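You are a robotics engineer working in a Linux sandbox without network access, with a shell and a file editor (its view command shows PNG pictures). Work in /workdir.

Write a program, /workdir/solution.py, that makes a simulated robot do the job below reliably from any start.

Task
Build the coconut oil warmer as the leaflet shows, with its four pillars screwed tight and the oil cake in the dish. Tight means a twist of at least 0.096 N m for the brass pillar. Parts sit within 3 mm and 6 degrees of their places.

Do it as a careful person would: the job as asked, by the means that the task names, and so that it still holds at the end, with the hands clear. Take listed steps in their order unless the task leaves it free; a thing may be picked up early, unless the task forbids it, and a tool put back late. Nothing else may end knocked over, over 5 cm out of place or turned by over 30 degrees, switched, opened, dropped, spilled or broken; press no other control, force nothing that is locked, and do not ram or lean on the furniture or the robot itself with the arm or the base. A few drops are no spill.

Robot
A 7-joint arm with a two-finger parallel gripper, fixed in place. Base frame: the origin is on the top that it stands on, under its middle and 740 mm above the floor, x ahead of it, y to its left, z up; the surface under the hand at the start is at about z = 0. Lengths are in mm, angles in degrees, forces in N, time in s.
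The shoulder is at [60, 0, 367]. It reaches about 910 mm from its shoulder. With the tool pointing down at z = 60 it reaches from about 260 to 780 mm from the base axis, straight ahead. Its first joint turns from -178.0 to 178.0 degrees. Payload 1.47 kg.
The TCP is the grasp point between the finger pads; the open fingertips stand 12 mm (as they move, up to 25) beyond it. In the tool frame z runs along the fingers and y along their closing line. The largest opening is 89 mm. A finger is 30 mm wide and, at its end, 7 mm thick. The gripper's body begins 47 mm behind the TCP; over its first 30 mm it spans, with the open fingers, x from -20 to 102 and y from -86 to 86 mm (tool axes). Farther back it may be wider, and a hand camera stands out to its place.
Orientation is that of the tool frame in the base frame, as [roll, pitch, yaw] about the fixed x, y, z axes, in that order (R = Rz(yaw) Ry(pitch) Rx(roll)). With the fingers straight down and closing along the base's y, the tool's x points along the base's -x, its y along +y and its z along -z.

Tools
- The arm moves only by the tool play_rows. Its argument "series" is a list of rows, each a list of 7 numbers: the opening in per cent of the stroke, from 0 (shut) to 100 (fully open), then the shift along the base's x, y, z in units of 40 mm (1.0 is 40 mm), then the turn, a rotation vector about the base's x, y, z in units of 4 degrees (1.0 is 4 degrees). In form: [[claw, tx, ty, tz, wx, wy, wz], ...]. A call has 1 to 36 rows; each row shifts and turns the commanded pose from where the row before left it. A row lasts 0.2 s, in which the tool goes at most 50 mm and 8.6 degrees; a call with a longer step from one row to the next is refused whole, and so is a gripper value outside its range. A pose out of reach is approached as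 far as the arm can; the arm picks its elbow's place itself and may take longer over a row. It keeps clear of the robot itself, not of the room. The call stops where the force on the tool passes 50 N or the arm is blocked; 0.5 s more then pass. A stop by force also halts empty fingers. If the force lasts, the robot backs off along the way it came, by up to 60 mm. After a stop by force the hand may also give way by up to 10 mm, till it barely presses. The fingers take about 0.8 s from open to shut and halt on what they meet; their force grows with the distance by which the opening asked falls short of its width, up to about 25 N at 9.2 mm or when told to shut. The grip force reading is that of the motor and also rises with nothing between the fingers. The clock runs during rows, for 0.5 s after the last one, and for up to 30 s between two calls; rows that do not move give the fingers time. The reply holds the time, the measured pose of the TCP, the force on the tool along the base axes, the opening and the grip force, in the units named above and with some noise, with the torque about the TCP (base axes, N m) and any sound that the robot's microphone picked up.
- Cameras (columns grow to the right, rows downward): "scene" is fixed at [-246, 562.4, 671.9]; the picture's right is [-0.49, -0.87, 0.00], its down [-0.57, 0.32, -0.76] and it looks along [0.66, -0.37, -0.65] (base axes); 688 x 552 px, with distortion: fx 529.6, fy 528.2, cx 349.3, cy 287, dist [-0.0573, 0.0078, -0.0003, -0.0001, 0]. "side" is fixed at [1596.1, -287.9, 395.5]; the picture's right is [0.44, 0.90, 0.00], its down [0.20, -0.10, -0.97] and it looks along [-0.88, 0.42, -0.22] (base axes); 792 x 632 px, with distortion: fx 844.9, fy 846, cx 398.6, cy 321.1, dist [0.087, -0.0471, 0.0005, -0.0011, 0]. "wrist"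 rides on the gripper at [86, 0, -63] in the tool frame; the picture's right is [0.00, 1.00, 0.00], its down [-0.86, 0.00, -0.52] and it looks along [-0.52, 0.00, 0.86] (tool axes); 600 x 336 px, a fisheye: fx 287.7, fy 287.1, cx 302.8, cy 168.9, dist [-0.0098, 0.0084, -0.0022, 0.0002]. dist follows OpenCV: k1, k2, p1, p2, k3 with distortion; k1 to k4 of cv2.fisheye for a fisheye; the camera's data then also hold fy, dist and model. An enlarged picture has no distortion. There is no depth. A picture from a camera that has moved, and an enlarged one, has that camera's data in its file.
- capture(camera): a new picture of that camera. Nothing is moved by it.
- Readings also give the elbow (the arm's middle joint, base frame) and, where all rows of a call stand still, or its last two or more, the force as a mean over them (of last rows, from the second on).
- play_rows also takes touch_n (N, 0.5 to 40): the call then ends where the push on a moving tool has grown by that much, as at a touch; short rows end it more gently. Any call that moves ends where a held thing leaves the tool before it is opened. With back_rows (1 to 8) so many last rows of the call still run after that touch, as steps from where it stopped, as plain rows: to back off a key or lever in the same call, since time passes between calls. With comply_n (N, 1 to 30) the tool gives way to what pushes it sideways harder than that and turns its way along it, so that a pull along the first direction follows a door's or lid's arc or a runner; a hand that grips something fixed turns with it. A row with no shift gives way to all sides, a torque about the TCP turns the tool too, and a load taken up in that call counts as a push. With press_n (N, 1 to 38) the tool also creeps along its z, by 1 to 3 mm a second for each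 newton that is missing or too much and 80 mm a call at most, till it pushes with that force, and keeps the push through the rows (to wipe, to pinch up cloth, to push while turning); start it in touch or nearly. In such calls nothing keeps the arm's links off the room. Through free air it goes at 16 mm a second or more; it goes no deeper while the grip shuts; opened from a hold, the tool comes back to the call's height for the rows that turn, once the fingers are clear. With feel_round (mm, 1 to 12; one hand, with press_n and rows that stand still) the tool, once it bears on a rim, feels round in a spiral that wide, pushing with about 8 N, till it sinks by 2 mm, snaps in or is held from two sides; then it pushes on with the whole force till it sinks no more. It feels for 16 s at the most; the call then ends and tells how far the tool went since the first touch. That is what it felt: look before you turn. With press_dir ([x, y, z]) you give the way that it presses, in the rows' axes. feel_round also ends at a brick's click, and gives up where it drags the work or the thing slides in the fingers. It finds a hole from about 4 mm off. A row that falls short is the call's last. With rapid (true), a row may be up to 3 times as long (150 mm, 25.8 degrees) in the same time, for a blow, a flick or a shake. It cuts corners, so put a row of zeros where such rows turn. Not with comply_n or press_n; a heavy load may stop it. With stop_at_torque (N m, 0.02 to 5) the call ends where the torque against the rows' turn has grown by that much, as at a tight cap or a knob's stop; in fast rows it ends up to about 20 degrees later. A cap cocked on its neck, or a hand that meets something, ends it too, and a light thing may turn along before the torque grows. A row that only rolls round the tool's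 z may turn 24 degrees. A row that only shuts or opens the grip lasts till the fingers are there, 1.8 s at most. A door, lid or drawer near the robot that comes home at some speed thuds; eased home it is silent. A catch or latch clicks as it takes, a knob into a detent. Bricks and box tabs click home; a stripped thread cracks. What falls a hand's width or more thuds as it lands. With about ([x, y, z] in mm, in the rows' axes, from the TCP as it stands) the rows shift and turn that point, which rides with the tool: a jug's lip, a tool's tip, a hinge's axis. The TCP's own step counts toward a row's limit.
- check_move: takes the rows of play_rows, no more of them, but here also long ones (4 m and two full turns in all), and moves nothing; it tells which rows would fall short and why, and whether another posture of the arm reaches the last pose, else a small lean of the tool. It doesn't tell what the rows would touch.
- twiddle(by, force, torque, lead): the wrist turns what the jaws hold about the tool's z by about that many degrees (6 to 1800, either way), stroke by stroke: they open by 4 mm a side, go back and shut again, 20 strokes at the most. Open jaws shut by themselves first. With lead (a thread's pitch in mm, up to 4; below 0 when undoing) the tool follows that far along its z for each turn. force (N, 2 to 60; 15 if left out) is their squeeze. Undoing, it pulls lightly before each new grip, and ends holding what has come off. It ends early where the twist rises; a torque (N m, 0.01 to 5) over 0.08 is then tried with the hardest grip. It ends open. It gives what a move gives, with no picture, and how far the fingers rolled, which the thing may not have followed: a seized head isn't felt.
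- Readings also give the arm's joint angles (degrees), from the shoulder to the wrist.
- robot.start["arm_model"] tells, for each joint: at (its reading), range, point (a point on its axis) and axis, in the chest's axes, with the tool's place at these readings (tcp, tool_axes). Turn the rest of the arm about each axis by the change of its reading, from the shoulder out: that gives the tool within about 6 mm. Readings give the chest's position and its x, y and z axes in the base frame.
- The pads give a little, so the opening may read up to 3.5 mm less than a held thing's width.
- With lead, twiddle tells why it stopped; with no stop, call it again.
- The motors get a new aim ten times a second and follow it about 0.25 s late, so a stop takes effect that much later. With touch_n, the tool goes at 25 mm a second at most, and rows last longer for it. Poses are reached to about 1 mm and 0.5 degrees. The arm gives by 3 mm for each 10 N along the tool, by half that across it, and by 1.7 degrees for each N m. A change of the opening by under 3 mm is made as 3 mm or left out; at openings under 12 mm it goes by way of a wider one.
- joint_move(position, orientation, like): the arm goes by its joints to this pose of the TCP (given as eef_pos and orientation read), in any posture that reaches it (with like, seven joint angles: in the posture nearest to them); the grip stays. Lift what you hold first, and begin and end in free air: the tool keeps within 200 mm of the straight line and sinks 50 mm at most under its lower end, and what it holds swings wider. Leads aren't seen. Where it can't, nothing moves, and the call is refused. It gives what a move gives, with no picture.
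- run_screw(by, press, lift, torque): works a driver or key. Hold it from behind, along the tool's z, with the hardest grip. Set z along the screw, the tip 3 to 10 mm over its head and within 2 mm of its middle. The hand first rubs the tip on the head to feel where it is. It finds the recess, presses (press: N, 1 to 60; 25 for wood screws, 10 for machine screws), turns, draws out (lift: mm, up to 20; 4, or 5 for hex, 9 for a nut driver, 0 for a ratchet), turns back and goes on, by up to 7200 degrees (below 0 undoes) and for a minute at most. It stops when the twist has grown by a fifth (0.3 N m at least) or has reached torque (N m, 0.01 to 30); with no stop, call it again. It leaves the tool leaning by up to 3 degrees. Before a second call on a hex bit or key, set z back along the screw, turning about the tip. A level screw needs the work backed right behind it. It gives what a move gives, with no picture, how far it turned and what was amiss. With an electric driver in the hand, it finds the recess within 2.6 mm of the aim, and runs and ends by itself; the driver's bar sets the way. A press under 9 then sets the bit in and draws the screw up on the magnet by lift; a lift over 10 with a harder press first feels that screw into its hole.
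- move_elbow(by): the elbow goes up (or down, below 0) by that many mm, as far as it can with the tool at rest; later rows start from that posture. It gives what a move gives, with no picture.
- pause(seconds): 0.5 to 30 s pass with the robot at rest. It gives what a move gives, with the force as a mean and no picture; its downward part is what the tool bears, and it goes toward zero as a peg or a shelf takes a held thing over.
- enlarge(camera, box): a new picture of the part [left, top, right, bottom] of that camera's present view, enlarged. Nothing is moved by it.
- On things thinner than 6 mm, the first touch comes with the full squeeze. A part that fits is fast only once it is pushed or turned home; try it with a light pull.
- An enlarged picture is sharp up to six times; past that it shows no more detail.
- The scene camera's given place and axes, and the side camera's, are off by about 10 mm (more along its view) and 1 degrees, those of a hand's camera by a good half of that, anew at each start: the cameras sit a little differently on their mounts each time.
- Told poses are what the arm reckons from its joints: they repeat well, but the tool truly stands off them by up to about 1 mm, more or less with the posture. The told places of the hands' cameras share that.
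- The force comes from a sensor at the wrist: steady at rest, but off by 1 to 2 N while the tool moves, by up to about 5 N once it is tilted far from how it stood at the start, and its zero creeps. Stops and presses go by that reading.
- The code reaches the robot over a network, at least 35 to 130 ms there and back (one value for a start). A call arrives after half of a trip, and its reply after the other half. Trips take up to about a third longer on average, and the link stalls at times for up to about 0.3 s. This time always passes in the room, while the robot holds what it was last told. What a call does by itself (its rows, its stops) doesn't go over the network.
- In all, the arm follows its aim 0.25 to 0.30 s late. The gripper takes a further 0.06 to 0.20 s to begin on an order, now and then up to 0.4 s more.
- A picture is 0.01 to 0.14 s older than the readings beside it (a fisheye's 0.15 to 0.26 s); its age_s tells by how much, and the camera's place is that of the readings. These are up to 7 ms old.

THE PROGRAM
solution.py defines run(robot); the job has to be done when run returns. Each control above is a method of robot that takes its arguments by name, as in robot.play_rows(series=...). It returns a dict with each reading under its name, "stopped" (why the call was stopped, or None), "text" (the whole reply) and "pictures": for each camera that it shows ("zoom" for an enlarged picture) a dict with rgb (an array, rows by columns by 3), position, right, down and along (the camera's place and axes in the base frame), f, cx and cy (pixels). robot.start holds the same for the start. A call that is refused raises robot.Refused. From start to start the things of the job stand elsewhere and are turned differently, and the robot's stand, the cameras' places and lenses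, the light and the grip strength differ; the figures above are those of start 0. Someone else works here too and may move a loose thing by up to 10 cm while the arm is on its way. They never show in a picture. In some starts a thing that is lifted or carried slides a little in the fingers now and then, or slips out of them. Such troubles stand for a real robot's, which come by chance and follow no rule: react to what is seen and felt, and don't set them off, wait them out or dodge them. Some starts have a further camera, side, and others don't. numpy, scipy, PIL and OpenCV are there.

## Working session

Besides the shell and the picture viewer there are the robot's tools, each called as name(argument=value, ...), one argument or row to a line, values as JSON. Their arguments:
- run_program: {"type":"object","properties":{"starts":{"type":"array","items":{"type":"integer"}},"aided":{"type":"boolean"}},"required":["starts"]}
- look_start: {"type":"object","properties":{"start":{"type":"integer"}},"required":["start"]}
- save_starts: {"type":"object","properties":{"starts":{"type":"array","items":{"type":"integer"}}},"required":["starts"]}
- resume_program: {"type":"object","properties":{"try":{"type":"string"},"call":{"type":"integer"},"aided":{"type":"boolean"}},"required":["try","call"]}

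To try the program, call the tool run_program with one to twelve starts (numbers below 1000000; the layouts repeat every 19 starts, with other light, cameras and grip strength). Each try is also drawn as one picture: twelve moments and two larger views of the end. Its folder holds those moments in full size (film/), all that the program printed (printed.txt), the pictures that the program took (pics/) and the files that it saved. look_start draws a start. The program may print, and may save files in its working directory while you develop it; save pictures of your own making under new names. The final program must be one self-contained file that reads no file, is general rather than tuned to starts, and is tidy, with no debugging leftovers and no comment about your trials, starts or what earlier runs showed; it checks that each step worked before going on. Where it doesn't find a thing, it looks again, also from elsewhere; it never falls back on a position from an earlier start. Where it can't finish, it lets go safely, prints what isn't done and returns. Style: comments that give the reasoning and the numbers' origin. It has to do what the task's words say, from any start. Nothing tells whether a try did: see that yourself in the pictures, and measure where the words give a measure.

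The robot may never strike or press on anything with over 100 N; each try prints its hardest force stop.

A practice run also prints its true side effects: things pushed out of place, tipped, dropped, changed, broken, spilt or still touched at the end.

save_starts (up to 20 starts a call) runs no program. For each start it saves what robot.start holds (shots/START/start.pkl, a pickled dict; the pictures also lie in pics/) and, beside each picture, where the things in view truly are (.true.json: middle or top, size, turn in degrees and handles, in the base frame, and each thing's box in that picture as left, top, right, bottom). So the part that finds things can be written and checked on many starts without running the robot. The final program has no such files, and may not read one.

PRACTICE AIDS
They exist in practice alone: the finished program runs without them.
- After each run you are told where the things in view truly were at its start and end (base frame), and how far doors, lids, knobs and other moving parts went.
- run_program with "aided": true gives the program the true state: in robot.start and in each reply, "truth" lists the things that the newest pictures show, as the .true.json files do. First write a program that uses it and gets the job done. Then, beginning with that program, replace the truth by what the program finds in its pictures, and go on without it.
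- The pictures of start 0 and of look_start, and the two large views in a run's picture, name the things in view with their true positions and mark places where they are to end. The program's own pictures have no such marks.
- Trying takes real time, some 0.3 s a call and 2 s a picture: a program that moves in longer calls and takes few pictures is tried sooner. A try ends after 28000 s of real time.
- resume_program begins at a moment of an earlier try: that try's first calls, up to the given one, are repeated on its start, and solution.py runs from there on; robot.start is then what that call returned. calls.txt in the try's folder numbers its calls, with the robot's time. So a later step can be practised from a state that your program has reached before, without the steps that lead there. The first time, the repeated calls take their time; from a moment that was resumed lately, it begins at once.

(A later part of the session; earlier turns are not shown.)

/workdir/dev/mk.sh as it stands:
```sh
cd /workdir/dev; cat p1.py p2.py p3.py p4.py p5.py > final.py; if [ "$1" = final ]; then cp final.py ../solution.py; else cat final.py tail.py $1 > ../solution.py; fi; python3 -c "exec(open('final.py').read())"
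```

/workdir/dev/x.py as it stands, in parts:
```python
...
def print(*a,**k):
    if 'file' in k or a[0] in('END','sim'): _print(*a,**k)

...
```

run_program(
  starts=[75,56,71,62],
  aided=true,
)

```text
start 75: the program ran to its end; ended at 1159 s after 617 calls; force stops 0; side effects: none; picture: runs/040_start75/film.png
truly, at the start (base frame, mm): slate base middle [465.0, 282.0, 23.0], turned 179.0 degrees; candle cup middle [457.0, 151.0, 7.0], turned 157.0 degrees; tealight middle [276.0, 372.0, 9.0], turned 139.0 degrees; glass chimney middle [442.0, 486.0, 28.0], turned -155.0 degrees; top plate middle [215.0, 239.0, 16.0], turned 179.0 degrees; teal dish middle [722.0, 501.0, 21.0], turned -78.0 degrees; coconut oil cake middle [679.0, 5.0, 9.0], turned -31.0 degrees; teal lid middle [330.0, 478.0, 15.0], turned 140.0 degrees; round brush middle [699.0, 258.0, 69.0], turned -163.0 degrees; oil dipper middle [646.0, 241.0, 63.0], turned -163.0 degrees; brass pillar middle [736.0, 327.0, 50.0], turned -163.0 degrees; brass pillar middle [683.0, 311.0, 50.0], turned -163.0 degrees; brass pillar middle [629.0, 295.0, 50.0], turned -163.0 degrees; brass pillar middle [753.0, 274.0, 50.0], turned -163.0 degrees; leaflet middle [405.0, -25.0, 133.0], turned 178.0 degrees; plate rest middle [215.0, 239.0, 6.0], turned 179.0 degrees
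truly, at the end (base frame, mm): slate base middle [465.0, 282.0, 23.0], turned 179.0 degrees; candle cup middle [493.0, 281.0, 27.0], turned -175.0 degrees; tealight middle [494.0, 281.0, 35.0], turned 96.0 degrees; glass chimney middle [494.0, 281.0, 48.0], turned 164.0 degrees; top plate middle [493.0, 281.0, 102.0], turned 89.0 degrees; teal dish middle [494.0, 282.0, 117.0], turned -79.0 degrees; coconut oil cake middle [493.0, 281.0, 119.0], turned -35.0 degrees; teal lid middle [495.0, 282.0, 147.0], turned 109.0 degrees; round brush middle [384.0, 249.0, 84.0], turned -151.0 degrees; oil dipper middle [386.0, 318.0, 78.0], turned -142.0 degrees; brass pillar middle [446.0, 236.0, 65.0], turned -177.0 degrees; brass pillar middle [448.0, 328.0, 65.0], turned 169.0 degrees; brass pillar middle [540.0, 326.0, 65.0], turned 139.0 degrees; brass pillar middle [538.0, 234.0, 65.0], turned -161.0 degrees; leaflet middle [405.0, -25.0, 133.0], turned 178.0 degrees
sim 1157.7 real 1473 elbow [101. 200.   3.  37.] MB 271

start 56: the program ran to its end; ended at 1309 s after 665 calls; force stops 0; side effects: none; picture: runs/040_start56/film.png
truly, at the start (base frame, mm): slate base middle [465.0, 282.0, 23.0], turned 179.0 degrees; candle cup middle [457.0, 151.0, 7.0], turned 157.0 degrees; tealight middle [276.0, 372.0, 9.0], turned 139.0 degrees; glass chimney middle [442.0, 486.0, 28.0], turned -155.0 degrees; top plate middle [215.0, 239.0, 16.0], turned 179.0 degrees; teal dish middle [722.0, 501.0, 21.0], turned -78.0 degrees; coconut oil cake middle [679.0, 5.0, 9.0], turned -31.0 degrees; teal lid middle [330.0, 478.0, 15.0], turned 140.0 degrees; round brush middle [699.0, 258.0, 69.0], turned -163.0 degrees; oil dipper middle [646.0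, 241.0, 63.0], turned -163.0 degrees; brass pillar middle [736.0, 327.0, 50.0], turned -163.0 degrees; brass pillar middle [683.0, 311.0, 50.0], turned -163.0 degrees; brass pillar middle [629.0, 295.0, 50.0], turned -163.0 degrees; brass pillar middle [753.0, 274.0, 50.0], turned -163.0 degrees; leaflet middle [405.0, -25.0, 133.0], turned 178.0 degrees; plate rest middle [215.0, 239.0, 6.0], turned 179.0 degrees
truly, at the end (base frame, mm): slate base middle [465.0, 282.0, 23.0], turned 179.0 degrees; candle cup middle [493.0, 282.0, 27.0], turned -174.0 degrees; tealight middle [493.0, 281.0, 35.0], turned 96.0 degrees; glass chimney middle [493.0, 282.0, 48.0], turned 165.0 degrees; top plate middle [493.0, 282.0, 102.0], turned 89.0 degrees; teal dish middle [493.0, 282.0, 117.0], turned -76.0 degrees; coconut oil cake middle [493.0, 281.0, 119.0], turned -41.0 degrees; teal lid middle [494.0, 282.0, 147.0], turned 79.0 degrees; round brush middle [384.0, 249.0, 84.0], turned -151.0 degrees; oil dipper middle [385.0, 317.0, 78.0], turned -148.0 degrees; brass pillar middle [446.0, 237.0, 65.0], turned -177.0 degrees; brass pillar middle [448.0, 329.0, 65.0], turned 171.0 degrees; brass pillar middle [540.0, 327.0, 65.0], turned 154.0 degrees; brass pillar middle [538.0, 235.0, 65.0], turned -154.0 degrees; leaflet middle [405.0, -25.0, 133.0], turned 178.0 degrees
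1082 pick lid  8: the held thing left the tool; the co
sim 1307.2 real 1700 elbow [100. 187.   4.  38.] MB 317

start 71: the program ran to its end; ended at 1339 s after 718 calls; force stops 0; side effects: none; picture: runs/040_start71/film.png
truly, at the start (base frame, mm): slate base middle [429.0, 196.0, 23.0], turned -45.0 degrees; candle cup middle [355.0, 407.0, 7.0], turned -32.0 degrees; tealight middle [280.0, 459.0, 9.0], turned -124.0 degrees; glass chimney middle [115.0, 425.0, 28.0], turned 47.0 degrees; top plate middle [219.0, 187.0, 16.0], turned 178.0 degrees; teal dish middle [654.0, 78.0, 21.0], turned -126.0 degrees; coconut oil cake middle [590.0, 426.0, 9.0], turned -1.0 degrees; teal lid middle [49.0, 289.0, 15.0], turned 150.0 degrees; round brush middle [676.0, 206.0, 69.0], turned -180.0 degrees; oil dipper middle [620.0, 206.0, 63.0], turned -180.0 degrees; brass pillar middle [732.0, 262.0, 50.0], turned -180.0 degrees; brass pillar middle [676.0, 262.0, 50.0], turned -180.0 degrees; brass pillar middle [620.0, 262.0, 50.0], turned -180.0 degrees; brass pillar middle [732.0, 206.0, 50.0], turned -180.0 degrees; plate rest middle [219.0, 187.0, 6.0], turned 178.0 degrees; parts block middle [676.0, 234.0, 11.0], turned -180.0 degrees
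truly, at the end (base frame, mm): slate base middle [428.0, 195.0, 23.0], turned -46.0 degrees; candle cup middle [409.0, 215.0, 27.0], turned -58.0 degrees; tealight middle [409.0, 215.0, 35.0], turned -161.0 degrees; glass chimney middle [409.0, 215.0, 48.0], turned 4.0 degrees; top plate middle [409.0, 215.0, 102.0], turned -136.0 degrees; teal dish middle [409.0, 215.0, 117.0], turned -102.0 degrees; coconut oil cake middle [410.0, 215.0, 119.0], turned -8.0 degrees; teal lid middle [410.0, 215.0, 147.0], turned 94.0 degrees; round brush middle [509.0, 161.0, 84.0], turned -176.0 degrees; oil dipper middle [459.0, 114.0, 78.0], turned 179.0 degrees; brass pillar middle [474.0, 214.0, 65.0], turned -174.0 degrees; brass pillar middle [408.0, 150.0, 65.0], turned 154.0 degrees; brass pillar middle [344.0, 216.0, 65.0], turned 144.0 degrees; brass pillar middle [410.0, 280.0, 65.0], turned -153.0 degrees; parts block middle [676.0, 234.0, 11.0], turned -180.0 degrees; leaflet middle [446.0, -111.0, 133.0], turned -169.0 degrees
787 pick tealight the fingers closed to 0.0 mm on the teal
908 pick plate  8: the held thing left the tool; the co
sim 1337.5 real 1797 elbow [ 86. 296.   1.  51.] MB 315

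start 62: the program ran to its end; ended at 1232 s after 672 calls; force stops 0; side effects: none; picture: runs/040_start62/film.png
truly, at the start (base frame, mm): slate base middle [515.0, 311.0, 23.0], turned -92.0 degrees; candle cup middle [543.0, 102.0, 7.0], turned 104.0 degrees; tealight middle [870.0, 24.0, 9.0], turned -137.0 degrees; glass chimney middle [661.0, 303.0, 28.0], turned -162.0 degrees; top plate middle [807.0, 292.0, 16.0], turned 24.0 degrees; teal dish middle [204.0, -13.0, 21.0], turned -13.0 degrees; coconut oil cake middle [303.0, 359.0, 9.0], turned -167.0 degrees; teal lid middle [697.0, 51.0, 15.0], turned -69.0 degrees; round brush middle [292.0, 233.0, 69.0], turned -4.0 degrees; oil dipper middle [348.0, 229.0, 63.0], turned -4.0 degrees; brass pillar middle [232.0, 181.0, 50.0], turned -4.0 degrees; brass pillar middle [288.0, 177.0, 50.0], turned -4.0 degrees; brass pillar middle [344.0, 173.0, 50.0], turned -4.0 degrees; brass pillar middle [236.0, 237.0, 50.0], turned -4.0 degrees; leaflet middle [446.0, 594.0, 133.0], turned 1.0 degrees; parts block middle [290.0, 205.0, 11.0], turned -4.0 degrees
truly, at the end (base frame, mm): slate base middle [515.0, 311.0, 23.0], turned -93.0 degrees; candle cup middle [517.0, 338.0, 27.0], turned 101.0 degrees; tealight middle [517.0, 338.0, 35.0], turned -99.0 degrees; glass chimney middle [517.0, 338.0, 48.0], turned -175.0 degrees; top plate middle [515.0, 338.0, 102.0], turned 177.0 degrees; teal dish middle [516.0, 338.0, 117.0], turned -5.0 degrees; coconut oil cake middle [516.0, 337.0, 119.0], turned 165.0 degrees; teal lid middle [516.0, 337.0, 147.0], turned -47.0 degrees; round brush middle [545.0, 229.0, 84.0], turned -23.0 degrees; oil dipper middle [478.0, 232.0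, 78.0], turned -13.0 degrees; brass pillar middle [560.0, 291.0, 65.0], turned -37.0 degrees; brass pillar middle [468.0, 295.0, 65.0], turned -26.0 degrees; brass pillar middle [472.0, 387.0, 65.0], turned -29.0 degrees; brass pillar middle [564.0, 383.0, 65.0], turned 0.0 degrees
sim 1230.6 real 1600 elbow [ 83. 573.   9.  32.] MB 272
```

```bash
cd /workdir/runs; for r in 040_start75 040_start56 040_start71 040_start62; do echo $r; grep -E "choose_grasp (dish|cake)|lower (dish|cake|lid)|advance (dish|cake|lid) DONE|fit dish [01]|centre_cake|feel_round|LEAFLET|TROUBLE" $r/log.txt | cut -c1-170; done; cd /workdir/dev; sh mk.sh final; diff final_035.py ../solution.py
```

```text
040_start75
   0.0    LEAFLET [405.0, -25.0, 133.0] 178.0 est None
  50.3    #37 fit dish 0.44 d [-0.73 -1.93  0.  ] rot [0. 0. 0.] at [339.3 463.1   0. ] 
  57.0    #45 fit dish 1.00 d [-2.07  0.61  0.  ] rot [0. 0. 0.] at [722.9 500.6   0. ] 
 868.5 #390 choose_grasp dish [825.  37.  45.   0.  40.  -0.] open 74 theta 40 out [ 0.  0. 45.] (1s)
 879.5    #397 fit dish 1.00 d [-0.31 -0.19  0.  ] rot [0. 0. 0.] at [722.6 500.4   0. ] 
 907.8 #417 lower dish True off [ 0.22 -0.46 -0.19] lean 0.4 F [0.1, -0.4, 0.6] (14s)
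 913.5    #423 fit dish 0.91 d [-0.15  0.2   0.  ] rot [0. 0. 0.] at [493.7 280.9  96. ] 
 913.5 #424 choose_grasp dish [517.  33. 139.   0.  -0.  -0.] open 74 theta 0 out [ 0.  0. 45.] (2s)
 923.2    #431 fit dish 0.98 d [-0.18 -0.52  0.  ] rot [0. 0. 0.] at [493.5 280.4  96. ] 
 953.4 #456 lower dish True off [0.62 0.42 0.66] lean 0.1 F [0.1, 0.2, 0.2] (19s)
 959.1    #462 fit dish 0.98 d [0.84 0.29 0.  ] rot [0. 0. 0.] at [494.6 280.6  96. ] 
 959.1 #462 advance dish DONE off [0.84 0.29 0.  ] (5s)
 959.1 #463 choose_grasp cake [619.   0.  35.  30. -15.  -0.] open 55.2 theta 15 out [ 0.  0. 45.] (1s)
1005.5 #495 lower cake True off [ 0.36 -0.21 21.33] lean 0.2 F [-0.1, 0.3, 0.4] (14s)
1011.4 #501 advance cake DONE off [-1.17 -0.61  0.  ] (5s)
1044.9 #527 lower lid True off [-0.03  0.05 -0.24] lean 0.1 F [0.4, 0.4, 0.4] (14s)
1050.6 #533 advance lid DONE off [0.62 0.26 0.  ] (5s)
1148.2 #607 advance lid DONE off [ 0.21 -0.03  0.  ] (7s)
040_start56
   0.0    LEAFLET [405.0, -25.0, 133.0] 178.0 est None
  54.3    #37 fit dish 0.35 d [-2.03  0.89  0.  ] rot [0. 0. 0.] at [343.  455.9   0. ] 
  54.3    #38 fit dish 0.30 d [ 2.66 -9.66  0.  ] rot [0. 0. 0.] at [332.7 470.3   0. ] 
  62.1    #46 fit dish 0.97 d [-2.42 -2.77  0.  ] rot [0. 0. 0.] at [722.6 502.2   0. ] 
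 909.8 #392 choose_grasp dish [825.  37.  45.   0.  40.  -0.] open 74 theta 40 out [ 0.  0. 45.] (1s)
 921.4    #399 fit dish 0.97 d [ 0.86 -0.23  0.  ] rot [0. 0. 0.] at [723.4 502.    0. ] 
 955.2    #425 play_rows {'press_n': 8, 'feel_round': 3, 'press_dir': [0, 0, -1]} eef_pos: [486.9, 279.1, 139.9] | wrist_force: [0.5, -0.1, 0.0] | width: 58.1 | the tool 
 959.5 #425 lower dish True off [-1.45  0.05 -2.24] lean 0.7 F [0.5, -0.1, 0.0] (31s)
 965.5    #431 fit dish 0.96 d [-0.8   0.91  0.  ] rot [0. 0. 0.] at [493.6 283.5  96. ] 
 965.5 #432 choose_grasp dish [518.  33. 139.   0.  -0.  -0.] open 74 theta 0 out [ 0.  0. 45.] (2s)
 974.6    #438 fit dish 0.99 d [ 0.14 -0.09  0.  ] rot [0. 0. 0.] at [493.8 283.4  96. ] 
1002.5 #458 lower dish True off [0.6  0.24 0.92] lean 0.3 F [1.0, 0.5, 0.2] (16s)
1008.7    #464 fit dish 0.98 d [ 0.03 -0.09  0.  ] rot [0. 0. 0.] at [494.5 282.2  96. ] 
1008.7 #464 advance dish DONE off [ 0.03 -0.09  0.  ] (5s)
1008.7 #465 choose_grasp cake [620.   1.  35.  40. -15.  -0.] open 55.2 theta 15 out [ 0.  0. 45.] (1s)
1057.4 #495 lower cake True off [ 0.15 -0.18 21.8 ] lean 0.1 F [1.2, 0.0, 0.1] (16s)
1063.4 #501 advance cake DONE off [ 0.05 -0.55  0.  ] (5s)
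1082.3 #514 pick TROUBLE a move was stopped: stopped in row 8: the held thing left the tool; the commanded pose is 
1166.1 #567 lower lid True off [ 1.12  0.09 -0.54] lean 0.3 F [0.8, -0.3, 0.4] (17s)
1172.2 #573 advance lid DONE off [0.97 0.05 0.  ] (5s)
1211.9    #604 play_rows {'press_n': 8, 'feel_round': 3, 'press_dir': [0, 0, -1]} eef_pos: [388.5, 319.7, 129.7] | wrist_force: [-0.6, 0.7, 7.7] | width: 19.2 | the tool 
1297.2 #655 advance lid DONE off [0.86 0.1  0.  ] (8s)
040_start71
  16.7    LEAFLET [446.0, -111.0, 133.0] -169.0 est None
  50.3    #38 fit dish 0.88 d [-0.59 -2.45  0.  ] rot [0. 0. 0.] at [654.4  77.6   0. ] 
  50.3    #39 fit dish 0.32 d [0.91 0.21 0.  ] rot [0. 0. 0.] at [ 50.9 290.2   0. ] 
 273.0    #132 play_rows {'press_n': 8, 'feel_round': 3, 'press_dir': [0, 0, -1]} eef_pos: [407.7, 149.6, 92.4] | wrist_force: [-0.5, 0.2, 9.2] | width: 17.7 | the tool w
 786.6 #302 pick TROUBLE the fingers closed to 0.0 mm on the tealight
 908.2 #399 pick TROUBLE a move was stopped: stopped in row 8: the held thing left the tool; the commanded pose is 
1010.1 #460 choose_grasp dish [599.   7.  43.   0.  -0.  -0.] open 74 theta 0 out [ 0.  0. 45.] (1s)
1018.5    #466 fit dish 1.00 d [0.06 0.57 0.  ] rot [0. 0. 0.] at [654.5  78.1   0. ] 
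1045.6 #486 lower dish True off [ 0.49 -0.34  0.23] lean 0.1 F [0.2, -0.3, -0.4] (16s)
1051.5    #492 fit dish 0.97 d [ 0.15 -0.23  0.  ] rot [ 0.  0. -0.] at [410.2 215.   96. ] 
1051.5 #493 choose_grasp dish [411.  32. 139.   0.  -0.  -0.] open 74 theta 0 out [ 0.  0. 45.] (1s)
1055.8    #497 fit dish 0.96 d [-0.18  0.03  0.  ] rot [0. 0. 0.] at [410.  215.1  96. ] 
1085.2 #522 lower dish True off [ 0.48 -0.24 -0.01] lean 0.3 F [0.1, -0.1, 0.1] (20s)
1090.9    #528 fit dish 0.99 d [ 0.05 -0.27  0.  ] rot [ 0.  0. -0.] at [409.8 214.8  96. ] 
1090.9 #528 advance dish DONE off [ 0.05 -0.27  0.  ] (5s)
1090.9 #529 choose_grasp cake [681.  39.  34.   0.  -0.  -0.] open 55.2 theta 0 out [ 0.  0. 45.] (1s)
1128.6 #553 lower cake True off [ 0.07  0.21 19.85] lean 0.2 F [0.4, -0.2, -0.7] (12s)
1154.1 #573 centre_cake cake [411.  32. 232.  -2.  -0.  -0.] w0.0 g22.2 e-1 (27s)
1172.5 #589 centre_cake cake [411.  32. 232.  -2.  -0.  -0.] w0.0 g22.5 e-1 (24s)
1172.5 #591 advance cake DONE off [0.47 0.01 0.  ] (5s)
1210.4 #620 lower lid True off [ 0.32  0.12 -1.2 ] lean 0.2 F [0.1, -0.4, 0.0] (18s)
1216.2 #626 advance lid DONE off [0.77 0.17 0.  ] (5s)
1249.6    #656 play_rows {'press_n': 8, 'feel_round': 3, 'press_dir': [0, 0, -1]} eef_pos: [459.4, 112.7, 130.6] | wrist_force: [1.5, -0.6, 6.5] | width: 19.1 | the tool 
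1328.2 #708 advance lid DONE off [0.74 0.01 0.  ] (8s)
040_start62
   0.0    LEAFLET [446.0, 594.0, 133.0] 1.0 est None
  51.9    #37 fit dish 0.98 d [-0.42 -3.4   0.  ] rot [0. 0. 0.] at [204.6 -13.4   0. ] 
  51.9    #38 fit dish 0.36 d [-4.99  2.94  0.  ] rot [0. 0. 0.] at [695.   52.9   0. ] 
 906.1 #413 choose_grasp dish [145.  -5.  45.   0. -25.  -0.] open 74 theta 25 out [ 0.  0. 45.] (1s)
 922.1    #422 fit dish 0.95 d [ 0.51 -0.12  0.  ] rot [0. 0. 0.] at [205.1 -13.5   0. ] 
 955.8 #446 lower dish True off [-0.48  0.08  0.72] lean 0.1 F [0.1, 0.0, 0.1] (18s)
 961.7    #452 fit dish 0.99 d [-0.77 -0.87  0.  ] rot [ 0.  0. -0.] at [515.4 337.7  96. ] 
 961.7 #453 choose_grasp dish [567.  37. 139.   0.  -0.  -0.] open 74 theta 0 out [ 0.  0. 45.] (1s)
 970.5    #459 fit dish 1.00 d [0.18 0.04 0.  ] rot [0. 0. 0.] at [515.6 337.7  96. ] 
 996.0 #478 lower dish True off [ 0.01 -0.11  0.48] lean 0.1 F [0.1, 0.2, 0.3] (14s)
1001.9    #484 fit dish 1.00 d [ 0.19 -0.35  0.  ] rot [0. 0. 0.] at [516.8 337.6  96. ] 
1001.9 #484 advance dish DONE off [ 0.19 -0.35  0.  ] (5s)
1001.9 #485 choose_grasp cake [433.  56.  34.   0.  -0.  -0.] open 55.2 theta 0 out [ 0.  0. 45.] (1s)
1041.3 #512 lower cake True off [-0.5   0.18 19.2 ] lean 0.1 F [0.3, 0.0, -0.4] (13s)
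1069.2 #534 centre_cake cake [568.  36. 232.   4.  -0.   0.] w0.0 g22.5 e-42 (29s)
1069.2 #536 advance cake DONE off [-0.04 -0.96  0.  ] (5s)
1112.2 #573 lower lid True off [-0.25  0.25 -0.87] lean 0.6 F [0.3, 0.0, 0.4] (18s)
1118.4 #579 advance lid DONE off [ 0.   -0.87  0.  ] (5s)
1221.1 #662 advance lid DONE off [-0.08 -0.84  0.  ] (8s)
1045c1045,1048
<         """Whether the poses are in reach, with the forearm, of 55 mm radius, clear of things."""
---
>         """Whether the poses are in reach, with the forearm, of 55 mm radius, clear of things.
> 
>         Its last 100 mm bow out to the right by 65 mm, and by 15 more if the elbow has drifted.
>         """
1050c1053,1055
<         return clearance(self.known(but=self.hand), np.linspace(elbows, wrists, 8), 66.0).min() > 65
---
>         line = np.linspace(elbows, wrists, 8)
>         bow = line[-3:] + [80 * toward(heading(wrist - SHOULDER) - 90) for wrist in wrists]
>         return clearance(self.known(but=self.hand), np.vstack([line, bow]), 66.0).min() > 65
1400a1406
>         self.retried = False
1816a1823,1826
>         elif part.kind == "dish" and apart(part.pose, seat.pose) > 1 and not seat.retried:
>             # The cake's and the lid's play come on top of this, so it is worth setting anew.
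>             seat.retried = True
>             self.pick(part)
```

```bash
cd /workdir/dev; cmp final.py ../solution.py && cp final.py final_041.py && echo clean; grep -nE "open\(|pickle|truth|import " ../solution.py; awk 'length>110' ../solution.py | wc -l
```

```text
clean
10:import contextlib
11:import heapq
12:from itertools import chain, combinations, compress, islice, product
14:import cv2
15:import numpy as np
16:from scipy.optimize import least_squares
17:from scipy.sparse.csgraph import dijkstra
18:from scipy.spatial.transform import Rotation
0
```

run_program(
  starts=[80,81,82,83,84,85,86,87,88,89],
)

```text
start 80: the program ran to its end; ended at 1904 s after 1225 calls; force stops 0; side effects: none; picture: runs/041_start80/film.png
truly, at the start (base frame, mm): slate base middle [432.0, 81.0, 23.0], turned -80.0 degrees; candle cup middle [405.0, 306.0, 7.0], turned -114.0 degrees; tealight middle [659.0, 28.0, 9.0], turned 88.0 degrees; glass chimney middle [750.0, 264.0, 28.0], turned -159.0 degrees; top plate middle [568.0, 313.0, 16.0], turned 13.0 degrees; teal dish middle [214.0, 327.0, 21.0], turned -124.0 degrees; coconut oil cake middle [87.0, 342.0, 9.0], turned -113.0 degrees; teal lid middle [646.0, 184.0, 15.0], turned -94.0 degrees; round brush middle [242.0, 203.0, 69.0], turned -7.0 degrees; oil dipper middle [297.0, 196.0, 63.0], turned -7.0 degrees; brass pillar middle [179.0, 154.0, 50.0], turned -7.0 degrees; brass pillar middle [235.0, 147.0, 50.0], turned -7.0 degrees; brass pillar middle [290.0, 140.0, 50.0], turned -7.0 degrees; brass pillar middle [186.0, 209.0, 50.0], turned -7.0 degrees; leaflet middle [486.0, 557.0, 133.0], turned -12.0 degrees; parts block middle [238.0, 175.0, 11.0], turned -7.0 degrees
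truly, at the end (base frame, mm): slate base middle [422.0, 81.0, 23.0], turned -83.0 degrees; candle cup middle [405.0, 306.0, 7.0], turned -114.0 degrees; tealight middle [659.0, 28.0, 9.0], turned 88.0 degrees; glass chimney middle [750.0, 264.0, 28.0], turned -159.0 degrees; top plate middle [568.0, 313.0, 16.0], turned 13.0 degrees; teal dish middle [214.0, 327.0, 21.0], turned -124.0 degrees; coconut oil cake middle [87.0, 342.0, 9.0], turned -113.0 degrees; teal lid middle [646.0, 184.0, 15.0], turned -94.0 degrees; round brush middle [242.0, 202.0, 69.0], turned -7.0 degrees; oil dipper middle [297.0, 196.0, 63.0], turned -7.0 degrees; brass pillar middle [470.0, 68.0, 65.0], turned -125.0 degrees; brass pillar middle [378.0, 57.0, 65.0], turned 123.0 degrees; brass pillar middle [604.0, 98.0, 9.0], turned -79.0 degrees; brass pillar middle [186.0, 209.0, 50.0], turned -7.0 degrees; plate rest middle [568.0, 313.0, 6.0], turned 13.0 degrees; parts block middle [238.0, 175.0, 11.0], turned -7.0 degrees
Stopped, because it keeps coming out wrong. Not done: pillar, pillar, cup, tealight, chimney, plate, dish, cake, lid, dipper, brush

start 81: the program ran to its end; ended at 1177 s after 644 calls; force stops 0; side effects: none; picture: runs/041_start81/film.png
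truly, at the start (base frame, mm): slate base middle [515.0, 311.0, 23.0], turned -92.0 degrees; candle cup middle [543.0, 102.0, 7.0], turned 104.0 degrees; tealight middle [870.0, 24.0, 9.0], turned -137.0 degrees; glass chimney middle [661.0, 303.0, 28.0], turned -162.0 degrees; top plate middle [807.0, 292.0, 16.0], turned 24.0 degrees; teal dish middle [204.0, -13.0, 21.0], turned -13.0 degrees; coconut oil cake middle [303.0, 359.0, 9.0], turned -167.0 degrees; teal lid middle [697.0, 51.0, 15.0], turned -69.0 degrees; round brush middle [292.0, 233.0, 69.0], turned -4.0 degrees; oil dipper middle [348.0, 229.0, 63.0], turned -4.0 degrees; brass pillar middle [232.0, 181.0, 50.0], turned -4.0 degrees; brass pillar middle [288.0, 177.0, 50.0], turned -4.0 degrees; brass pillar middle [344.0, 173.0, 50.0], turned -4.0 degrees; brass pillar middle [236.0, 237.0, 50.0], turned -4.0 degrees; parts block middle [290.0, 205.0, 11.0], turned -4.0 degrees
truly, at the end (base frame, mm): slate base middle [514.0, 311.0, 23.0], turned -92.0 degrees; candle cup middle [516.0, 338.0, 27.0], turned 101.0 degrees; tealight middle [515.0, 337.0, 35.0], turned -98.0 degrees; glass chimney middle [516.0, 339.0, 48.0], turned -174.0 degrees; top plate middle [515.0, 339.0, 102.0], turned 88.0 degrees; teal dish middle [515.0, 339.0, 117.0], turned -5.0 degrees; coconut oil cake middle [514.0, 340.0, 119.0], turned 174.0 degrees; teal lid middle [515.0, 339.0, 147.0], turned -41.0 degrees; round brush middle [545.0, 230.0, 84.0], turned -22.0 degrees; oil dipper middle [477.0, 232.0, 78.0], turned -12.0 degrees; brass pillar middle [560.0, 291.0, 65.0], turned -42.0 degrees; brass pillar middle [468.0, 294.0, 65.0], turned -25.0 degrees; brass pillar middle [471.0, 386.0, 65.0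], turned -18.0 degrees; brass pillar middle [563.0, 383.0, 65.0], turned 6.0 degrees

start 82: the program ran to its end; ended at 1217 s after 763 calls; force stops 0; side effects: none; picture: runs/041_start82/film.png
truly, at the start (base frame, mm): slate base middle [517.0, -164.0, 23.0], turned 128.0 degrees; candle cup middle [504.0, 162.0, 7.0], turned 117.0 degrees; tealight middle [798.0, -178.0, 9.0], turned -150.0 degrees; glass chimney middle [883.0, -72.0, 28.0], turned -165.0 degrees; top plate middle [678.0, 59.0, 16.0], turned -18.0 degrees; teal dish middle [183.0, 29.0, 21.0], turned -9.0 degrees; coconut oil cake middle [45.0, -176.0, 9.0], turned -145.0 degrees; teal lid middle [828.0, 94.0, 15.0], turned 15.0 degrees; round brush middle [371.0, 125.0, 69.0], turned -28.0 degrees; oil dipper middle [420.0, 98.0, 63.0], turned -28.0 degrees; brass pillar middle [295.0, 102.0, 50.0], turned -28.0 degrees; brass pillar middle [344.0, 75.0, 50.0], turned -28.0 degrees; brass pillar middle [394.0, 49.0, 50.0], turned -28.0 degrees; brass pillar middle [321.0, 151.0, 50.0], turned -28.0 degrees; parts block middle [358.0, 100.0, 11.0], turned -28.0 degrees; leaflet middle [401.0, 311.0, 133.0], turned 2.0 degrees
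truly, at the end (base frame, mm): slate base middle [517.0, -164.0, 23.0], turned 128.0 degrees; candle cup middle [535.0, -186.0, 27.0], turned 55.0 degrees; tealight middle [535.0, -187.0, 35.0], turned -10.0 degrees; glass chimney middle [535.0, -186.0, 48.0], turned -166.0 degrees; top plate middle [534.0, -186.0, 102.0], turned -52.0 degrees; teal dish middle [533.0, -186.0, 117.0], turned -41.0 degrees; coconut oil cake middle [534.0, -186.0, 119.0], turned -74.0 degrees; teal lid middle [534.0, -185.0, 147.0], turned -17.0 degrees; round brush middle [440.0, -122.0, 84.0], turned -72.0 degrees; oil dipper middle [494.0, -81.0, 78.0], turned -52.0 degrees; brass pillar middle [470.0, -179.0, 65.0], turned -91.0 degrees; brass pillar middle [542.0, -121.0, 65.0], turned -88.0 degrees; brass pillar middle [599.0, -194.0, 65.0], turned -82.0 degrees; brass pillar middle [527.0, -251.0, 65.0], turned -58.0 degrees

start 83: the program ran to its end; ended at 1160 s after 652 calls; force stops 0; side effects: none; picture: runs/041_start83/film.png
truly, at the start (base frame, mm): slate base middle [404.0, 337.0, 23.0], turned 148.0 degrees; candle cup middle [567.0, 124.0, 7.0], turned 42.0 degrees; tealight middle [448.0, 122.0, 9.0], turned -118.0 degrees; glass chimney middle [723.0, 358.0, 28.0], turned 7.0 degrees; top plate middle [519.0, 496.0, 16.0], turned 20.0 degrees; teal dish middle [178.0, 56.0, 21.0], turned 179.0 degrees; coconut oil cake middle [291.0, -71.0, 9.0], turned 157.0 degrees; teal lid middle [646.0, 212.0, 15.0], turned 84.0 degrees; round brush middle [232.0, 207.0, 69.0], turned 40.0 degrees; oil dipper middle [275.0, 242.0, 63.0], turned 40.0 degrees; brass pillar middle [225.0, 128.0, 50.0], turned 40.0 degrees; brass pillar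 middle [268.0, 164.0, 50.0], turned 40.0 degrees; brass pillar middle [311.0, 199.0, 50.0], turned 40.0 degrees; brass pillar middle [189.0, 171.0, 50.0], turned 40.0 degrees; parts block middle [250.0, 185.0, 11.0], turned 40.0 degrees
truly, at the end (base frame, mm): slate base middle [403.0, 336.0, 23.0], turned 148.0 degrees; candle cup middle [427.0, 322.0, 27.0], turned 70.0 degrees; tealight middle [427.0, 321.0, 35.0], turned -89.0 degrees; glass chimney middle [427.0, 322.0, 48.0], turned 24.0 degrees; top plate middle [426.0, 321.0, 102.0], turned 58.0 degrees; teal dish middle [426.0, 321.0, 117.0], turned 174.0 degrees; coconut oil cake middle [428.0, 322.0, 119.0], turned -149.0 degrees; teal lid middle [427.0, 322.0, 147.0], turned 101.0 degrees; round brush middle [317.0, 351.0, 84.0], turned 48.0 degrees; oil dipper middle [354.0, 408.0, 78.0], turned 47.0 degrees; brass pillar middle [363.0, 307.0, 65.0], turned 60.0 degrees; brass pillar middle [413.0, 385.0, 65.0], turned 119.0 degrees; brass pillar middle [490.0, 335.0, 65.0], turned 88.0 degrees; brass pillar middle [441.0, 258.0, 65.0], turned 11.0 degrees; leaflet middle [265.0, 610.0, 133.0], turned 46.0 degrees; plate rest middle [520.0, 496.0, 6.0], turned 20.0 degrees

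start 84: the program ran to its end; ended at 1132 s after 603 calls; force stops 0; side effects: none; picture: runs/041_start84/film.png
truly, at the start (base frame, mm): slate base middle [377.0, -340.0, 23.0], turned 137.0 degrees; candle cup middle [487.0, -256.0, 7.0], turned -126.0 degrees; tealight middle [242.0, 19.0, 9.0], turned 70.0 degrees; glass chimney middle [362.0, -67.0, 28.0], turned -145.0 degrees; top plate middle [147.0, -187.0, 16.0], turned 135.0 degrees; teal dish middle [346.0, -502.0, 21.0], turned 166.0 degrees; coconut oil cake middle [621.0, -422.0, 9.0], turned 133.0 degrees; teal lid middle [200.0, -405.0, 15.0], turned -16.0 degrees; round brush middle [512.0, -516.0, 69.0], turned 122.0 degrees; oil dipper middle [482.0, -469.0, 63.0], turned 122.0 degrees; brass pillar middle [589.0, -533.0, 50.0], turned 122.0 degrees; brass pillar middle [559.0, -486.0, 50.0], turned 122.0 degrees; brass pillar middle [529.0, -439.0, 50.0], turned 122.0 degrees; brass pillar middle [542.0, -563.0, 50.0], turned 122.0 degrees; plate rest middle [147.0, -187.0, 6.0], turned 135.0 degrees; parts block middle [536.0, -501.0, 11.0], turned 122.0 degrees
truly, at the end (base frame, mm): slate base middle [376.0, -340.0, 23.0], turned 136.0 degrees; candle cup middle [397.0, -359.0, 27.0], turned -140.0 degrees; tealight middle [397.0, -359.0, 35.0], turned 27.0 degrees; glass chimney middle [397.0, -359.0, 48.0], turned -178.0 degrees; top plate middle [396.0, -359.0, 102.0], turned 136.0 degrees; teal dish middle [396.0, -359.0, 117.0], turned -178.0 degrees; coconut oil cake middle [396.0, -360.0, 119.0], turned 121.0 degrees; teal lid middle [396.0, -359.0, 147.0], turned 11.0 degrees; round brush middle [295.0, -310.0, 84.0], turned 117.0 degrees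; oil dipper middle [342.0, -261.0, 78.0], turned 126.0 degrees; brass pillar middle [331.0, -361.0, 65.0], turned 103.0 degrees; brass pillar middle [395.0, -294.0, 65.0], turned 92.0 degrees; brass pillar middle [462.0, -358.0, 65.0], turned 72.0 degrees; brass pillar middle [398.0, -424.0, 65.0], turned 118.0 degrees

start 85: the program ran to its end; ended at 1363 s after 730 calls; force stops 0; side effects: none; picture: runs/041_start85/film.png
truly, at the start (base frame, mm): slate base middle [426.0, 304.0, 23.0], turned 84.0 degrees; candle cup middle [339.0, 134.0, 7.0], turned -50.0 degrees; tealight middle [28.0, 331.0, 9.0], turned 3.0 degrees; glass chimney middle [262.0, 330.0, 28.0], turned 94.0 degrees; top plate middle [211.0, 149.0, 16.0], turned 147.0 degrees; teal dish middle [752.0, 170.0, 21.0], turned -152.0 degrees; coconut oil cake middle [616.0, 338.0, 9.0], turned -24.0 degrees; teal lid middle [342.0, 29.0, 15.0], turned 83.0 degrees; round brush middle [486.0, 44.0, 69.0], turned -180.0 degrees; oil dipper middle [430.0, 43.0, 63.0], turned -180.0 degrees; brass pillar middle [542.0, 100.0, 50.0], turned -180.0 degrees; brass pillar middle [486.0, 100.0, 50.0], turned -180.0 degrees; brass pillar middle [430.0, 99.0, 50.0], turned -180.0 degrees; brass pillar middle [542.0, 44.0, 50.0], turned -180.0 degrees; plate rest middle [211.0, 149.0, 6.0], turned 147.0 degrees
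truly, at the end (base frame, mm): slate base middle [426.0, 303.0, 23.0], turned 84.0 degrees; candle cup middle [423.0, 275.0, 27.0], turned -65.0 degrees; tealight middle [423.0, 275.0, 35.0], turned -82.0 degrees; glass chimney middle [424.0, 276.0, 48.0], turned 178.0 degrees; top plate middle [424.0, 276.0, 102.0], turned 85.0 degrees; teal dish middle [424.0, 276.0, 117.0], turned -123.0 degrees; coconut oil cake middle [423.0, 277.0, 119.0], turned -19.0 degrees; teal lid middle [424.0, 276.0, 147.0], turned 148.0 degrees; round brush middle [399.0, 387.0, 84.0], turned -139.0 degrees; oil dipper middle [468.0, 379.0, 78.0], turned -146.0 degrees; brass pillar middle [382.0, 326.0, 65.0], turned -156.0 degrees; brass pillar middle [474.0, 317.0, 65.0], turned 168.0 degrees; brass pillar middle [465.0, 225.0, 65.0], turned 134.0 degrees; brass pillar middle [373.0, 234.0, 65.0], turned -139.0 degrees

start 86: the program ran to its end; ended at 1122 s after 636 calls; force stops 0; side effects: none; picture: runs/041_start86/film.png
truly, at the start (base frame, mm): slate base middle [555.0, -140.0, 23.0], turned 138.0 degrees; candle cup middle [362.0, -265.0, 7.0], turned -70.0 degrees; tealight middle [403.0, 67.0, 9.0], turned 170.0 degrees; glass chimney middle [258.0, 151.0, 28.0], turned 165.0 degrees; top plate middle [283.0, -97.0, 16.0], turned 158.0 degrees; teal dish middle [545.0, -386.0, 21.0], turned 25.0 degrees; coconut oil cake middle [759.0, -115.0, 9.0], turned -177.0 degrees; teal lid middle [412.0, -203.0, 15.0], turned 136.0 degrees; round brush middle [658.0, -357.0, 69.0], turned 143.0 degrees; oil dipper middle [613.0, -324.0, 63.0], turned 143.0 degrees; brass pillar middle [736.0, -346.0, 50.0], turned 143.0 degrees; brass pillar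 middle [691.0, -312.0, 50.0], turned 143.0 degrees; brass pillar middle [647.0, -279.0, 50.0], turned 143.0 degrees; brass pillar middle [703.0, -391.0, 50.0], turned 143.0 degrees; plate rest middle [283.0, -97.0, 6.0], turned 158.0 degrees
truly, at the end (base frame, mm): slate base middle [555.0, -140.0, 23.0], turned 138.0 degrees; candle cup middle [575.0, -158.0, 27.0], turned -80.0 degrees; tealight middle [575.0, -158.0, 35.0], turned 126.0 degrees; glass chimney middle [577.0, -158.0, 48.0], turned 104.0 degrees; top plate middle [576.0, -158.0, 102.0], turned 49.0 degrees; teal dish middle [576.0, -158.0, 117.0], turned 24.0 degrees; coconut oil cake middle [575.0, -157.0, 119.0], turned 168.0 degrees; teal lid middle [577.0, -157.0, 147.0], turned 145.0 degrees; round brush middle [472.0, -112.0, 84.0], turned 158.0 degrees; oil dipper middle [518.0, -61.0, 78.0], turned 168.0 degrees; brass pillar middle [511.0, -162.0, 65.0], turned 177.0 degrees; brass pillar middle [572.0, -93.0, 65.0], turned 123.0 degrees; brass pillar middle [641.0, -154.0, 65.0], turned 103.0 degrees; brass pillar middle [580.0, -223.0, 65.0], turned 148.0 degrees

start 87: the program ran to its end; ended at 1150 s after 610 calls; force stops 0; side effects: none; picture: runs/041_start87/film.png
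truly, at the start (base frame, mm): slate base middle [440.0, 235.0, 23.0], turned 180.0 degrees; candle cup middle [385.0, 395.0, 7.0], turned 79.0 degrees; tealight middle [283.0, 284.0, 9.0], turned 4.0 degrees; glass chimney middle [414.0, 92.0, 28.0], turned 120.0 degrees; top plate middle [255.0, 99.0, 16.0], turned -174.0 degrees; teal dish middle [600.0, 100.0, 21.0], turned 180.0 degrees; coconut oil cake middle [695.0, 75.0, 9.0], turned 19.0 degrees; teal lid middle [246.0, 384.0, 15.0], turned -172.0 degrees; round brush middle [716.0, 238.0, 69.0], turned -163.0 degrees; oil dipper middle [662.0, 222.0, 63.0], turned -163.0 degrees; brass pillar middle [753.0, 308.0, 50.0], turned -163.0 degrees; brass pillar middle [699.0, 292.0, 50.0], turned -163.0 degrees; brass pillar middle [646.0, 275.0, 50.0], turned -163.0 degrees; brass pillar middle [769.0, 255.0, 50.0], turned -163.0 degrees; leaflet middle [365.0, -112.0, 133.0], turned 174.0 degrees
truly, at the end (base frame, mm): slate base middle [440.0, 235.0, 23.0], turned -180.0 degrees; candle cup middle [467.0, 234.0, 27.0], turned 44.0 degrees; tealight middle [467.0, 233.0, 35.0], turned -39.0 degrees; glass chimney middle [468.0, 235.0, 48.0], turned 120.0 degrees; top plate middle [468.0, 234.0, 102.0], turned 0.0 degrees; teal dish middle [468.0, 234.0, 117.0], turned -160.0 degrees; coconut oil cake middle [467.0, 233.0, 119.0], turned 35.0 degrees; teal lid middle [468.0, 234.0, 147.0], turned 158.0 degrees; round brush middle [359.0, 200.0, 84.0], turned -156.0 degrees; oil dipper middle [360.0, 268.0, 78.0], turned -140.0 degrees; brass pillar middle [422.0, 189.0, 65.0], turned -136.0 degrees; brass pillar middle [422.0, 281.0, 65.0], turned 174.0 degrees; brass pillar middle [514.0, 281.0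, 65.0], turned 145.0 degrees; brass pillar middle [514.0, 189.0, 65.0], turned -157.0 degrees

start 88: the program ran to its end; ended at 1195 s after 624 calls; force stops 0; side effects: none; picture: runs/041_start88/film.png
truly, at the start (base frame, mm): slate base middle [542.0, 63.0, 23.0], turned 87.0 degrees; candle cup middle [445.0, 383.0, 7.0], turned 173.0 degrees; tealight middle [149.0, 256.0, 9.0], turned 74.0 degrees; glass chimney middle [285.0, 323.0, 28.0], turned 156.0 degrees; top plate middle [305.0, 66.0, 16.0], turned 159.0 degrees; teal dish middle [868.0, 36.0, 21.0], turned 147.0 degrees; coconut oil cake middle [630.0, 360.0, 9.0], turned 145.0 degrees; teal lid middle [384.0, 233.0, 15.0], turned 171.0 degrees; round brush middle [752.0, 199.0, 69.0], turned -173.0 degrees; oil dipper middle [696.0, 192.0, 63.0], turned -173.0 degrees; brass pillar middle [800.0, 261.0, 50.0], turned -173.0 degrees; brass pillar middle [745.0, 254.0, 50.0], turned -173.0 degrees; brass pillar middle [689.0, 247.0, 50.0], turned -173.0 degrees; brass pillar middle [807.0, 205.0, 50.0], turned -173.0 degrees; plate rest middle [305.0, 66.0, 6.0], turned 159.0 degrees; parts block middle [748.0, 226.0, 11.0], turned -173.0 degrees
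truly, at the end (base frame, mm): slate base middle [542.0, 64.0, 23.0], turned 87.0 degrees; candle cup middle [541.0, 35.0, 27.0], turned 130.0 degrees; tealight middle [540.0, 36.0, 35.0], turned 8.0 degrees; glass chimney middle [540.0, 36.0, 48.0], turned 104.0 degrees; top plate middle [540.0, 35.0, 102.0], turned 86.0 degrees; teal dish middle [541.0, 36.0, 117.0], turned -65.0 degrees; coconut oil cake middle [541.0, 36.0, 119.0], turned 124.0 degrees; teal lid middle [541.0, 36.0, 147.0], turned 138.0 degrees; round brush middle [512.0, 145.0, 84.0], turned -174.0 degrees; oil dipper middle [580.0, 141.0, 78.0], turned -174.0 degrees; brass pillar middle [497.0, 84.0, 65.0], turned -163.0 degrees; brass pillar middle [589.0, 79.0, 65.0], turned 141.0 degrees; brass pillar middle [584.0, -13.0, 65.0], turned 111.0 degrees; brass pillar middle [492.0, -8.0, 65.0], turned 172.0 degrees; parts block middle [748.0, 226.0, 11.0], turned -173.0 degrees

start 89: the program ran to its end; ended at 1146 s after 606 calls; force stops 0; side effects: none; picture: runs/041_start89/film.png
truly, at the start (base frame, mm): slate base middle [376.0, 354.0, 23.0], turned 96.0 degrees; candle cup middle [157.0, 316.0, 7.0], turned -70.0 degrees; tealight middle [175.0, 392.0, 9.0], turned 58.0 degrees; glass chimney middle [276.0, 543.0, 28.0], turned 1.0 degrees; top plate middle [189.0, 196.0, 16.0], turned 170.0 degrees; teal dish middle [573.0, 199.0, 21.0], turned -127.0 degrees; coconut oil cake middle [784.0, 235.0, 9.0], turned -111.0 degrees; teal lid middle [-4.0, 330.0, 15.0], turned -153.0 degrees; round brush middle [652.0, 291.0, 69.0], turned 176.0 degrees; oil dipper middle [596.0, 294.0, 63.0], turned 176.0 degrees; brass pillar middle [712.0, 343.0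, 50.0], turned 176.0 degrees; brass pillar middle [656.0, 347.0, 50.0], turned 176.0 degrees; brass pillar middle [600.0, 350.0, 50.0], turned 176.0 degrees; brass pillar middle [708.0, 287.0, 50.0], turned 176.0 degrees; leaflet middle [384.0, -46.0, 133.0], turned 173.0 degrees; parts block middle [654.0, 319.0, 11.0], turned 176.0 degrees
truly, at the end (base frame, mm): slate base middle [376.0, 354.0, 23.0], turned 96.0 degrees; candle cup middle [379.0, 325.0, 27.0], turned -124.0 degrees; tealight middle [379.0, 326.0, 35.0], turned 4.0 degrees; glass chimney middle [378.0, 327.0, 48.0], turned -53.0 degrees; top plate middle [379.0, 326.0, 102.0], turned 6.0 degrees; teal dish middle [379.0, 326.0, 117.0], turned -101.0 degrees; coconut oil cake middle [378.0, 325.0, 119.0], turned -86.0 degrees; teal lid middle [380.0, 326.0, 147.0], turned 153.0 degrees; round brush middle [334.0, 430.0, 84.0], turned -154.0 degrees; oil dipper middle [402.0, 437.0, 78.0], turned -164.0 degrees; brass pillar middle [328.0, 367.0, 65.0], turned -150.0 degrees; brass pillar middle [420.0, 376.0, 65.0], turned -177.0 degrees; brass pillar middle [430.0, 285.0, 65.0], turned 152.0 degrees; brass pillar middle [338.0, 275.0, 65.0], turned -164.0 degrees
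```

```bash
cd /workdir/dev; cat rec.py; python3 rec.py 041; cd /workdir/runs/041_start80; cat printed.txt; ls pics | wc -l; ls film; python3 - <<'E'
import itertools
L=[l.split() for l in open('calls.txt')]
ab={'play_rows':'r','pause':'p','enlarge':'E','capture':'C','check_move':'c','move_elbow':'m','twiddle':'T','joint_move':'J'}
s=''
for i in range(0,len(L),60): print(L[i][0],L[i][1],''.join(ab[l[3]] for l in L[i:i+60]))
E
```

```text
import sys,glob
for d in sorted(glob.glob(f'/workdir/runs/{sys.argv[1]}_start*')):
    L=[l.split() for l in open(d+'/calls.txt') if l[0].isdigit()]; first=next(float(l[1]) for l in L if l[3]=='twiddle')
    T=[float(l[1]) for l in L]
    print(d[-7:],'wide pictures after the survey:',[(l[0],l[1]) for l in L if l[3]=='capture' and float(l[1])>first-75],
          'long pauses:',[(l[0],l[1]) for l,t in zip(L[1:],T) if l[3]=='pause' and float(l[1])-t>1.45 and float(l[1])-t<1.9][:6])
start80 wide pictures after the survey: [('243', '522.2'), ('248', '525.6'), ('253', '530.7'), ('258', '538.0'), ('264', '557.0'), ('272', '566.5'), ('277', '573.8'), ('286', '597.7'), ('294', '607.4'), ('299', '614.7'), ('331', '671.0'), ('338', '674.2'), ('347', '685.8'), ('353', '693.9'), ('387', '751.7'), ('394', '754.8'), ('403', '766.4'), ('408', '773.4'), ('443', '826.0'), ('450', '829.4'), ('459', '840.9'), ('464', '848.1'), ('496', '895.3'), ('503', '898.2'), ('512', '909.8'), ('517', '916.8'), ('528', '936.7'), ('537', '947.9'), ('543', '956.2'), ('574', '1005.1'), ('581', '1008.2'), ('590', '1019.8'), ('596', '1028.0'), ('630', '1080.0'), ('637', '1083.0'), ('646', '1094.6'), ('652', '1103.3'), ('686', '1155.0'), ('693', '1158.1'), ('702', '1169.7'), ('708', '1178.0'), ('740', '1234.7'), ('747', '1237.7'), ('756', '1249.4'), ('761', '1256.6'), ('792',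 '1306.7'), ('799', '1309.7'), ('808', '1321.3'), ('813', '1328.3'), ('848', '1380.8'), ('855', '1383.9'), ('864', '1395.5'), ('870', '1403.9'), ('903', '1454.4'), ('910', '1457.4'), ('919', '1469.0'), ('925', '1477.5'), ('957', '1527.3'), ('964', '1530.5'), ('973', '1542.0'), ('979', '1550.9'), ('1013', '1602.7'), ('1020', '1605.8'), ('1029', '1617.4'), ('1034', '1624.7'), ('1066', '1675.1'), ('1073', '1678.1'), ('1082', '1689.7'), ('1087', '1697.0'), ('1120', '1753.2'), ('1127', '1756.3'), ('1136', '1767.9'), ('1141', '1775.0'), ('1173', '1831.5'), ('1180', '1834.6'), ('1189', '1846.2'), ('1194', '1853.4')] long pauses: [('78', '111.0'), ('238', '515.8'), ('480', '878.6'), ('1212', '1887.8')]
start81 wide pictures after the survey: [('174', '408.4'), ('179', '410.8'), ('187', '420.5'), ('192', '427.5')] long pauses: [('169', '402.1')]
start82 wide pictures after the survey: [('585', '1010.6')] long pauses: [('558', '967.8'), ('577', '1000.2')]
start83 wide pictures after the survey: [('417', '874.3'), ('422', '877.2'), ('427', '882.1'), ('432', '889.2')] long pauses: [('412', '867.3')]
start84 wide pictures after the survey: [] long pauses: []
start85 wide pictures after the survey: [('340', '817.0'), ('345', '820.1'), ('353', '830.0'), ('358', '837.4'), ('427', '962.6'), ('432', '965.6'), ('441', '977.6'), ('446', '985.0')] long pauses: [('335', '810.1'), ('376', '883.0')]
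start86 wide pictures after the survey: [('298', '716.0')] long pauses: [('286', '705.5')]
start87 wide pictures after the survey: [('276', '726.4')] long pauses: [('264', '716.0')]
start88 wide pictures after the survey: [] long pauses: []
start89 wide pictures after the survey: [] long pauses: []
Stopped, because it keeps coming out wrong. Not done: pillar, pillar, cup, tealight, chimney, plate, dish, cake, lid, dipper, brush
552
00_0s.png
01_44s.png
02_94s.png
03_131s.png
04_193s.png
05_367s.png
06_666s.png
07_925s.png
08_1140s.png
09_1338s.png
10_1653s.png
11_1904s.png
1 2.2 rrJcrpCEcrpEcrpEcrpEcrpEcrrpEcrpCEEEEEEEcrpCEcccrrrrrrrrpEEr
61 87.9 rrrrrrprpEccrrrrrpcrrpCcrpECcrpECcrpECccrpErrrrrrrprpEccrpEE
121 168.6 rrrrrrrrrpEEccrpErrrrrTTrrpEEccrrpEErrrrprpEccrrrrmrmrrmrmrp
181 344.0 EErrrrrrrrrrrrrpEEccrpErrrrrrTTrrpEEccrmrpEErrrrrprpEccrrprc
241 521.1 rpCcrpECcrpECcrpECcrmpECcrrrrpECcrpECcrrrrmpECcrrrrpECcrpECc
301 630.9 crpErrrrprpEccccrrrmpErrrrpcrpCcrpEEECcrrrrrpECcrmpECccrrrmp
361 714.4 ErrrrrrprpEccccrpErrrrpcrpCcrpEEECcrrrrrpECcrpECccrrrmpErrrr
421 800.7 rrrprpEccccrpErrrrpcrpCcrpEEECcrrrrrpECcrpECccrrrmpErrrrrrpp
481 881.5 rcrpEEEccrpEcrpCcrpEEECcrrrrrpECcrpECcrrrrrpEEECcrrrrrpECcrm
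541 956.0 pECccrrrpErrrrprpEccccrpErrrrpcrpCcrpEEECcrrrrrpECcrmpECccrr
601 1045.5 rmpErrrrrrprpEccccrpErrrrpcrpCcrpEEECcrrrrrpECcrmpECccrrrpEr
661 1127.5 rrrrrrprpEccccrpErrrrpcrpCcrpEEECcrrrrrpECcrmpECccrrrmpErrrr
721 1206.6 prpEccccrpErrrrpcrpCcrpEEECcrrrrrpECcrpECccrrrpErrrrprpEcccc
781 1290.8 rpErrrrpcrpCcrpEEECcrrrrrpECcrpECccrrrmpErrrrrrrprpEccccrpEr
841 1372.0 rrrpcrpCcrpEEECcrrrrrpECcrmpECccrrrmpErrrrrprpEccccrpErrrrpc
901 1453.3 rpCcrpEEECcrrrrrpECcrmpECccrrrmpErrrrprpEccccrpErrrrpcrpCcrp
961 1530.0 EEECcrrrrrpECcrmpECccrrrpErrrrrrrprpEccccrpErrrrpcrpCcrpEEEC
1021 1606.0 crrrrrpECcrpECccrrrpErrrrrprpEccccrpErrrrpcrpCcrpEEECcrrrrrp
1081 1689.6 ECcrpECccrrrpErrrrrrprpEccccrpErrrrpcrpCcrpEEECcrrrrrpECcrpE
1141 1775.0 CccrrrmpErrrrprpEccccrpErrrrpcrpCcrpEEECcrrrrrpECcrpECccrrrm
1201 1873.9 pErrrrrprpEprccccrpErrrrp
```

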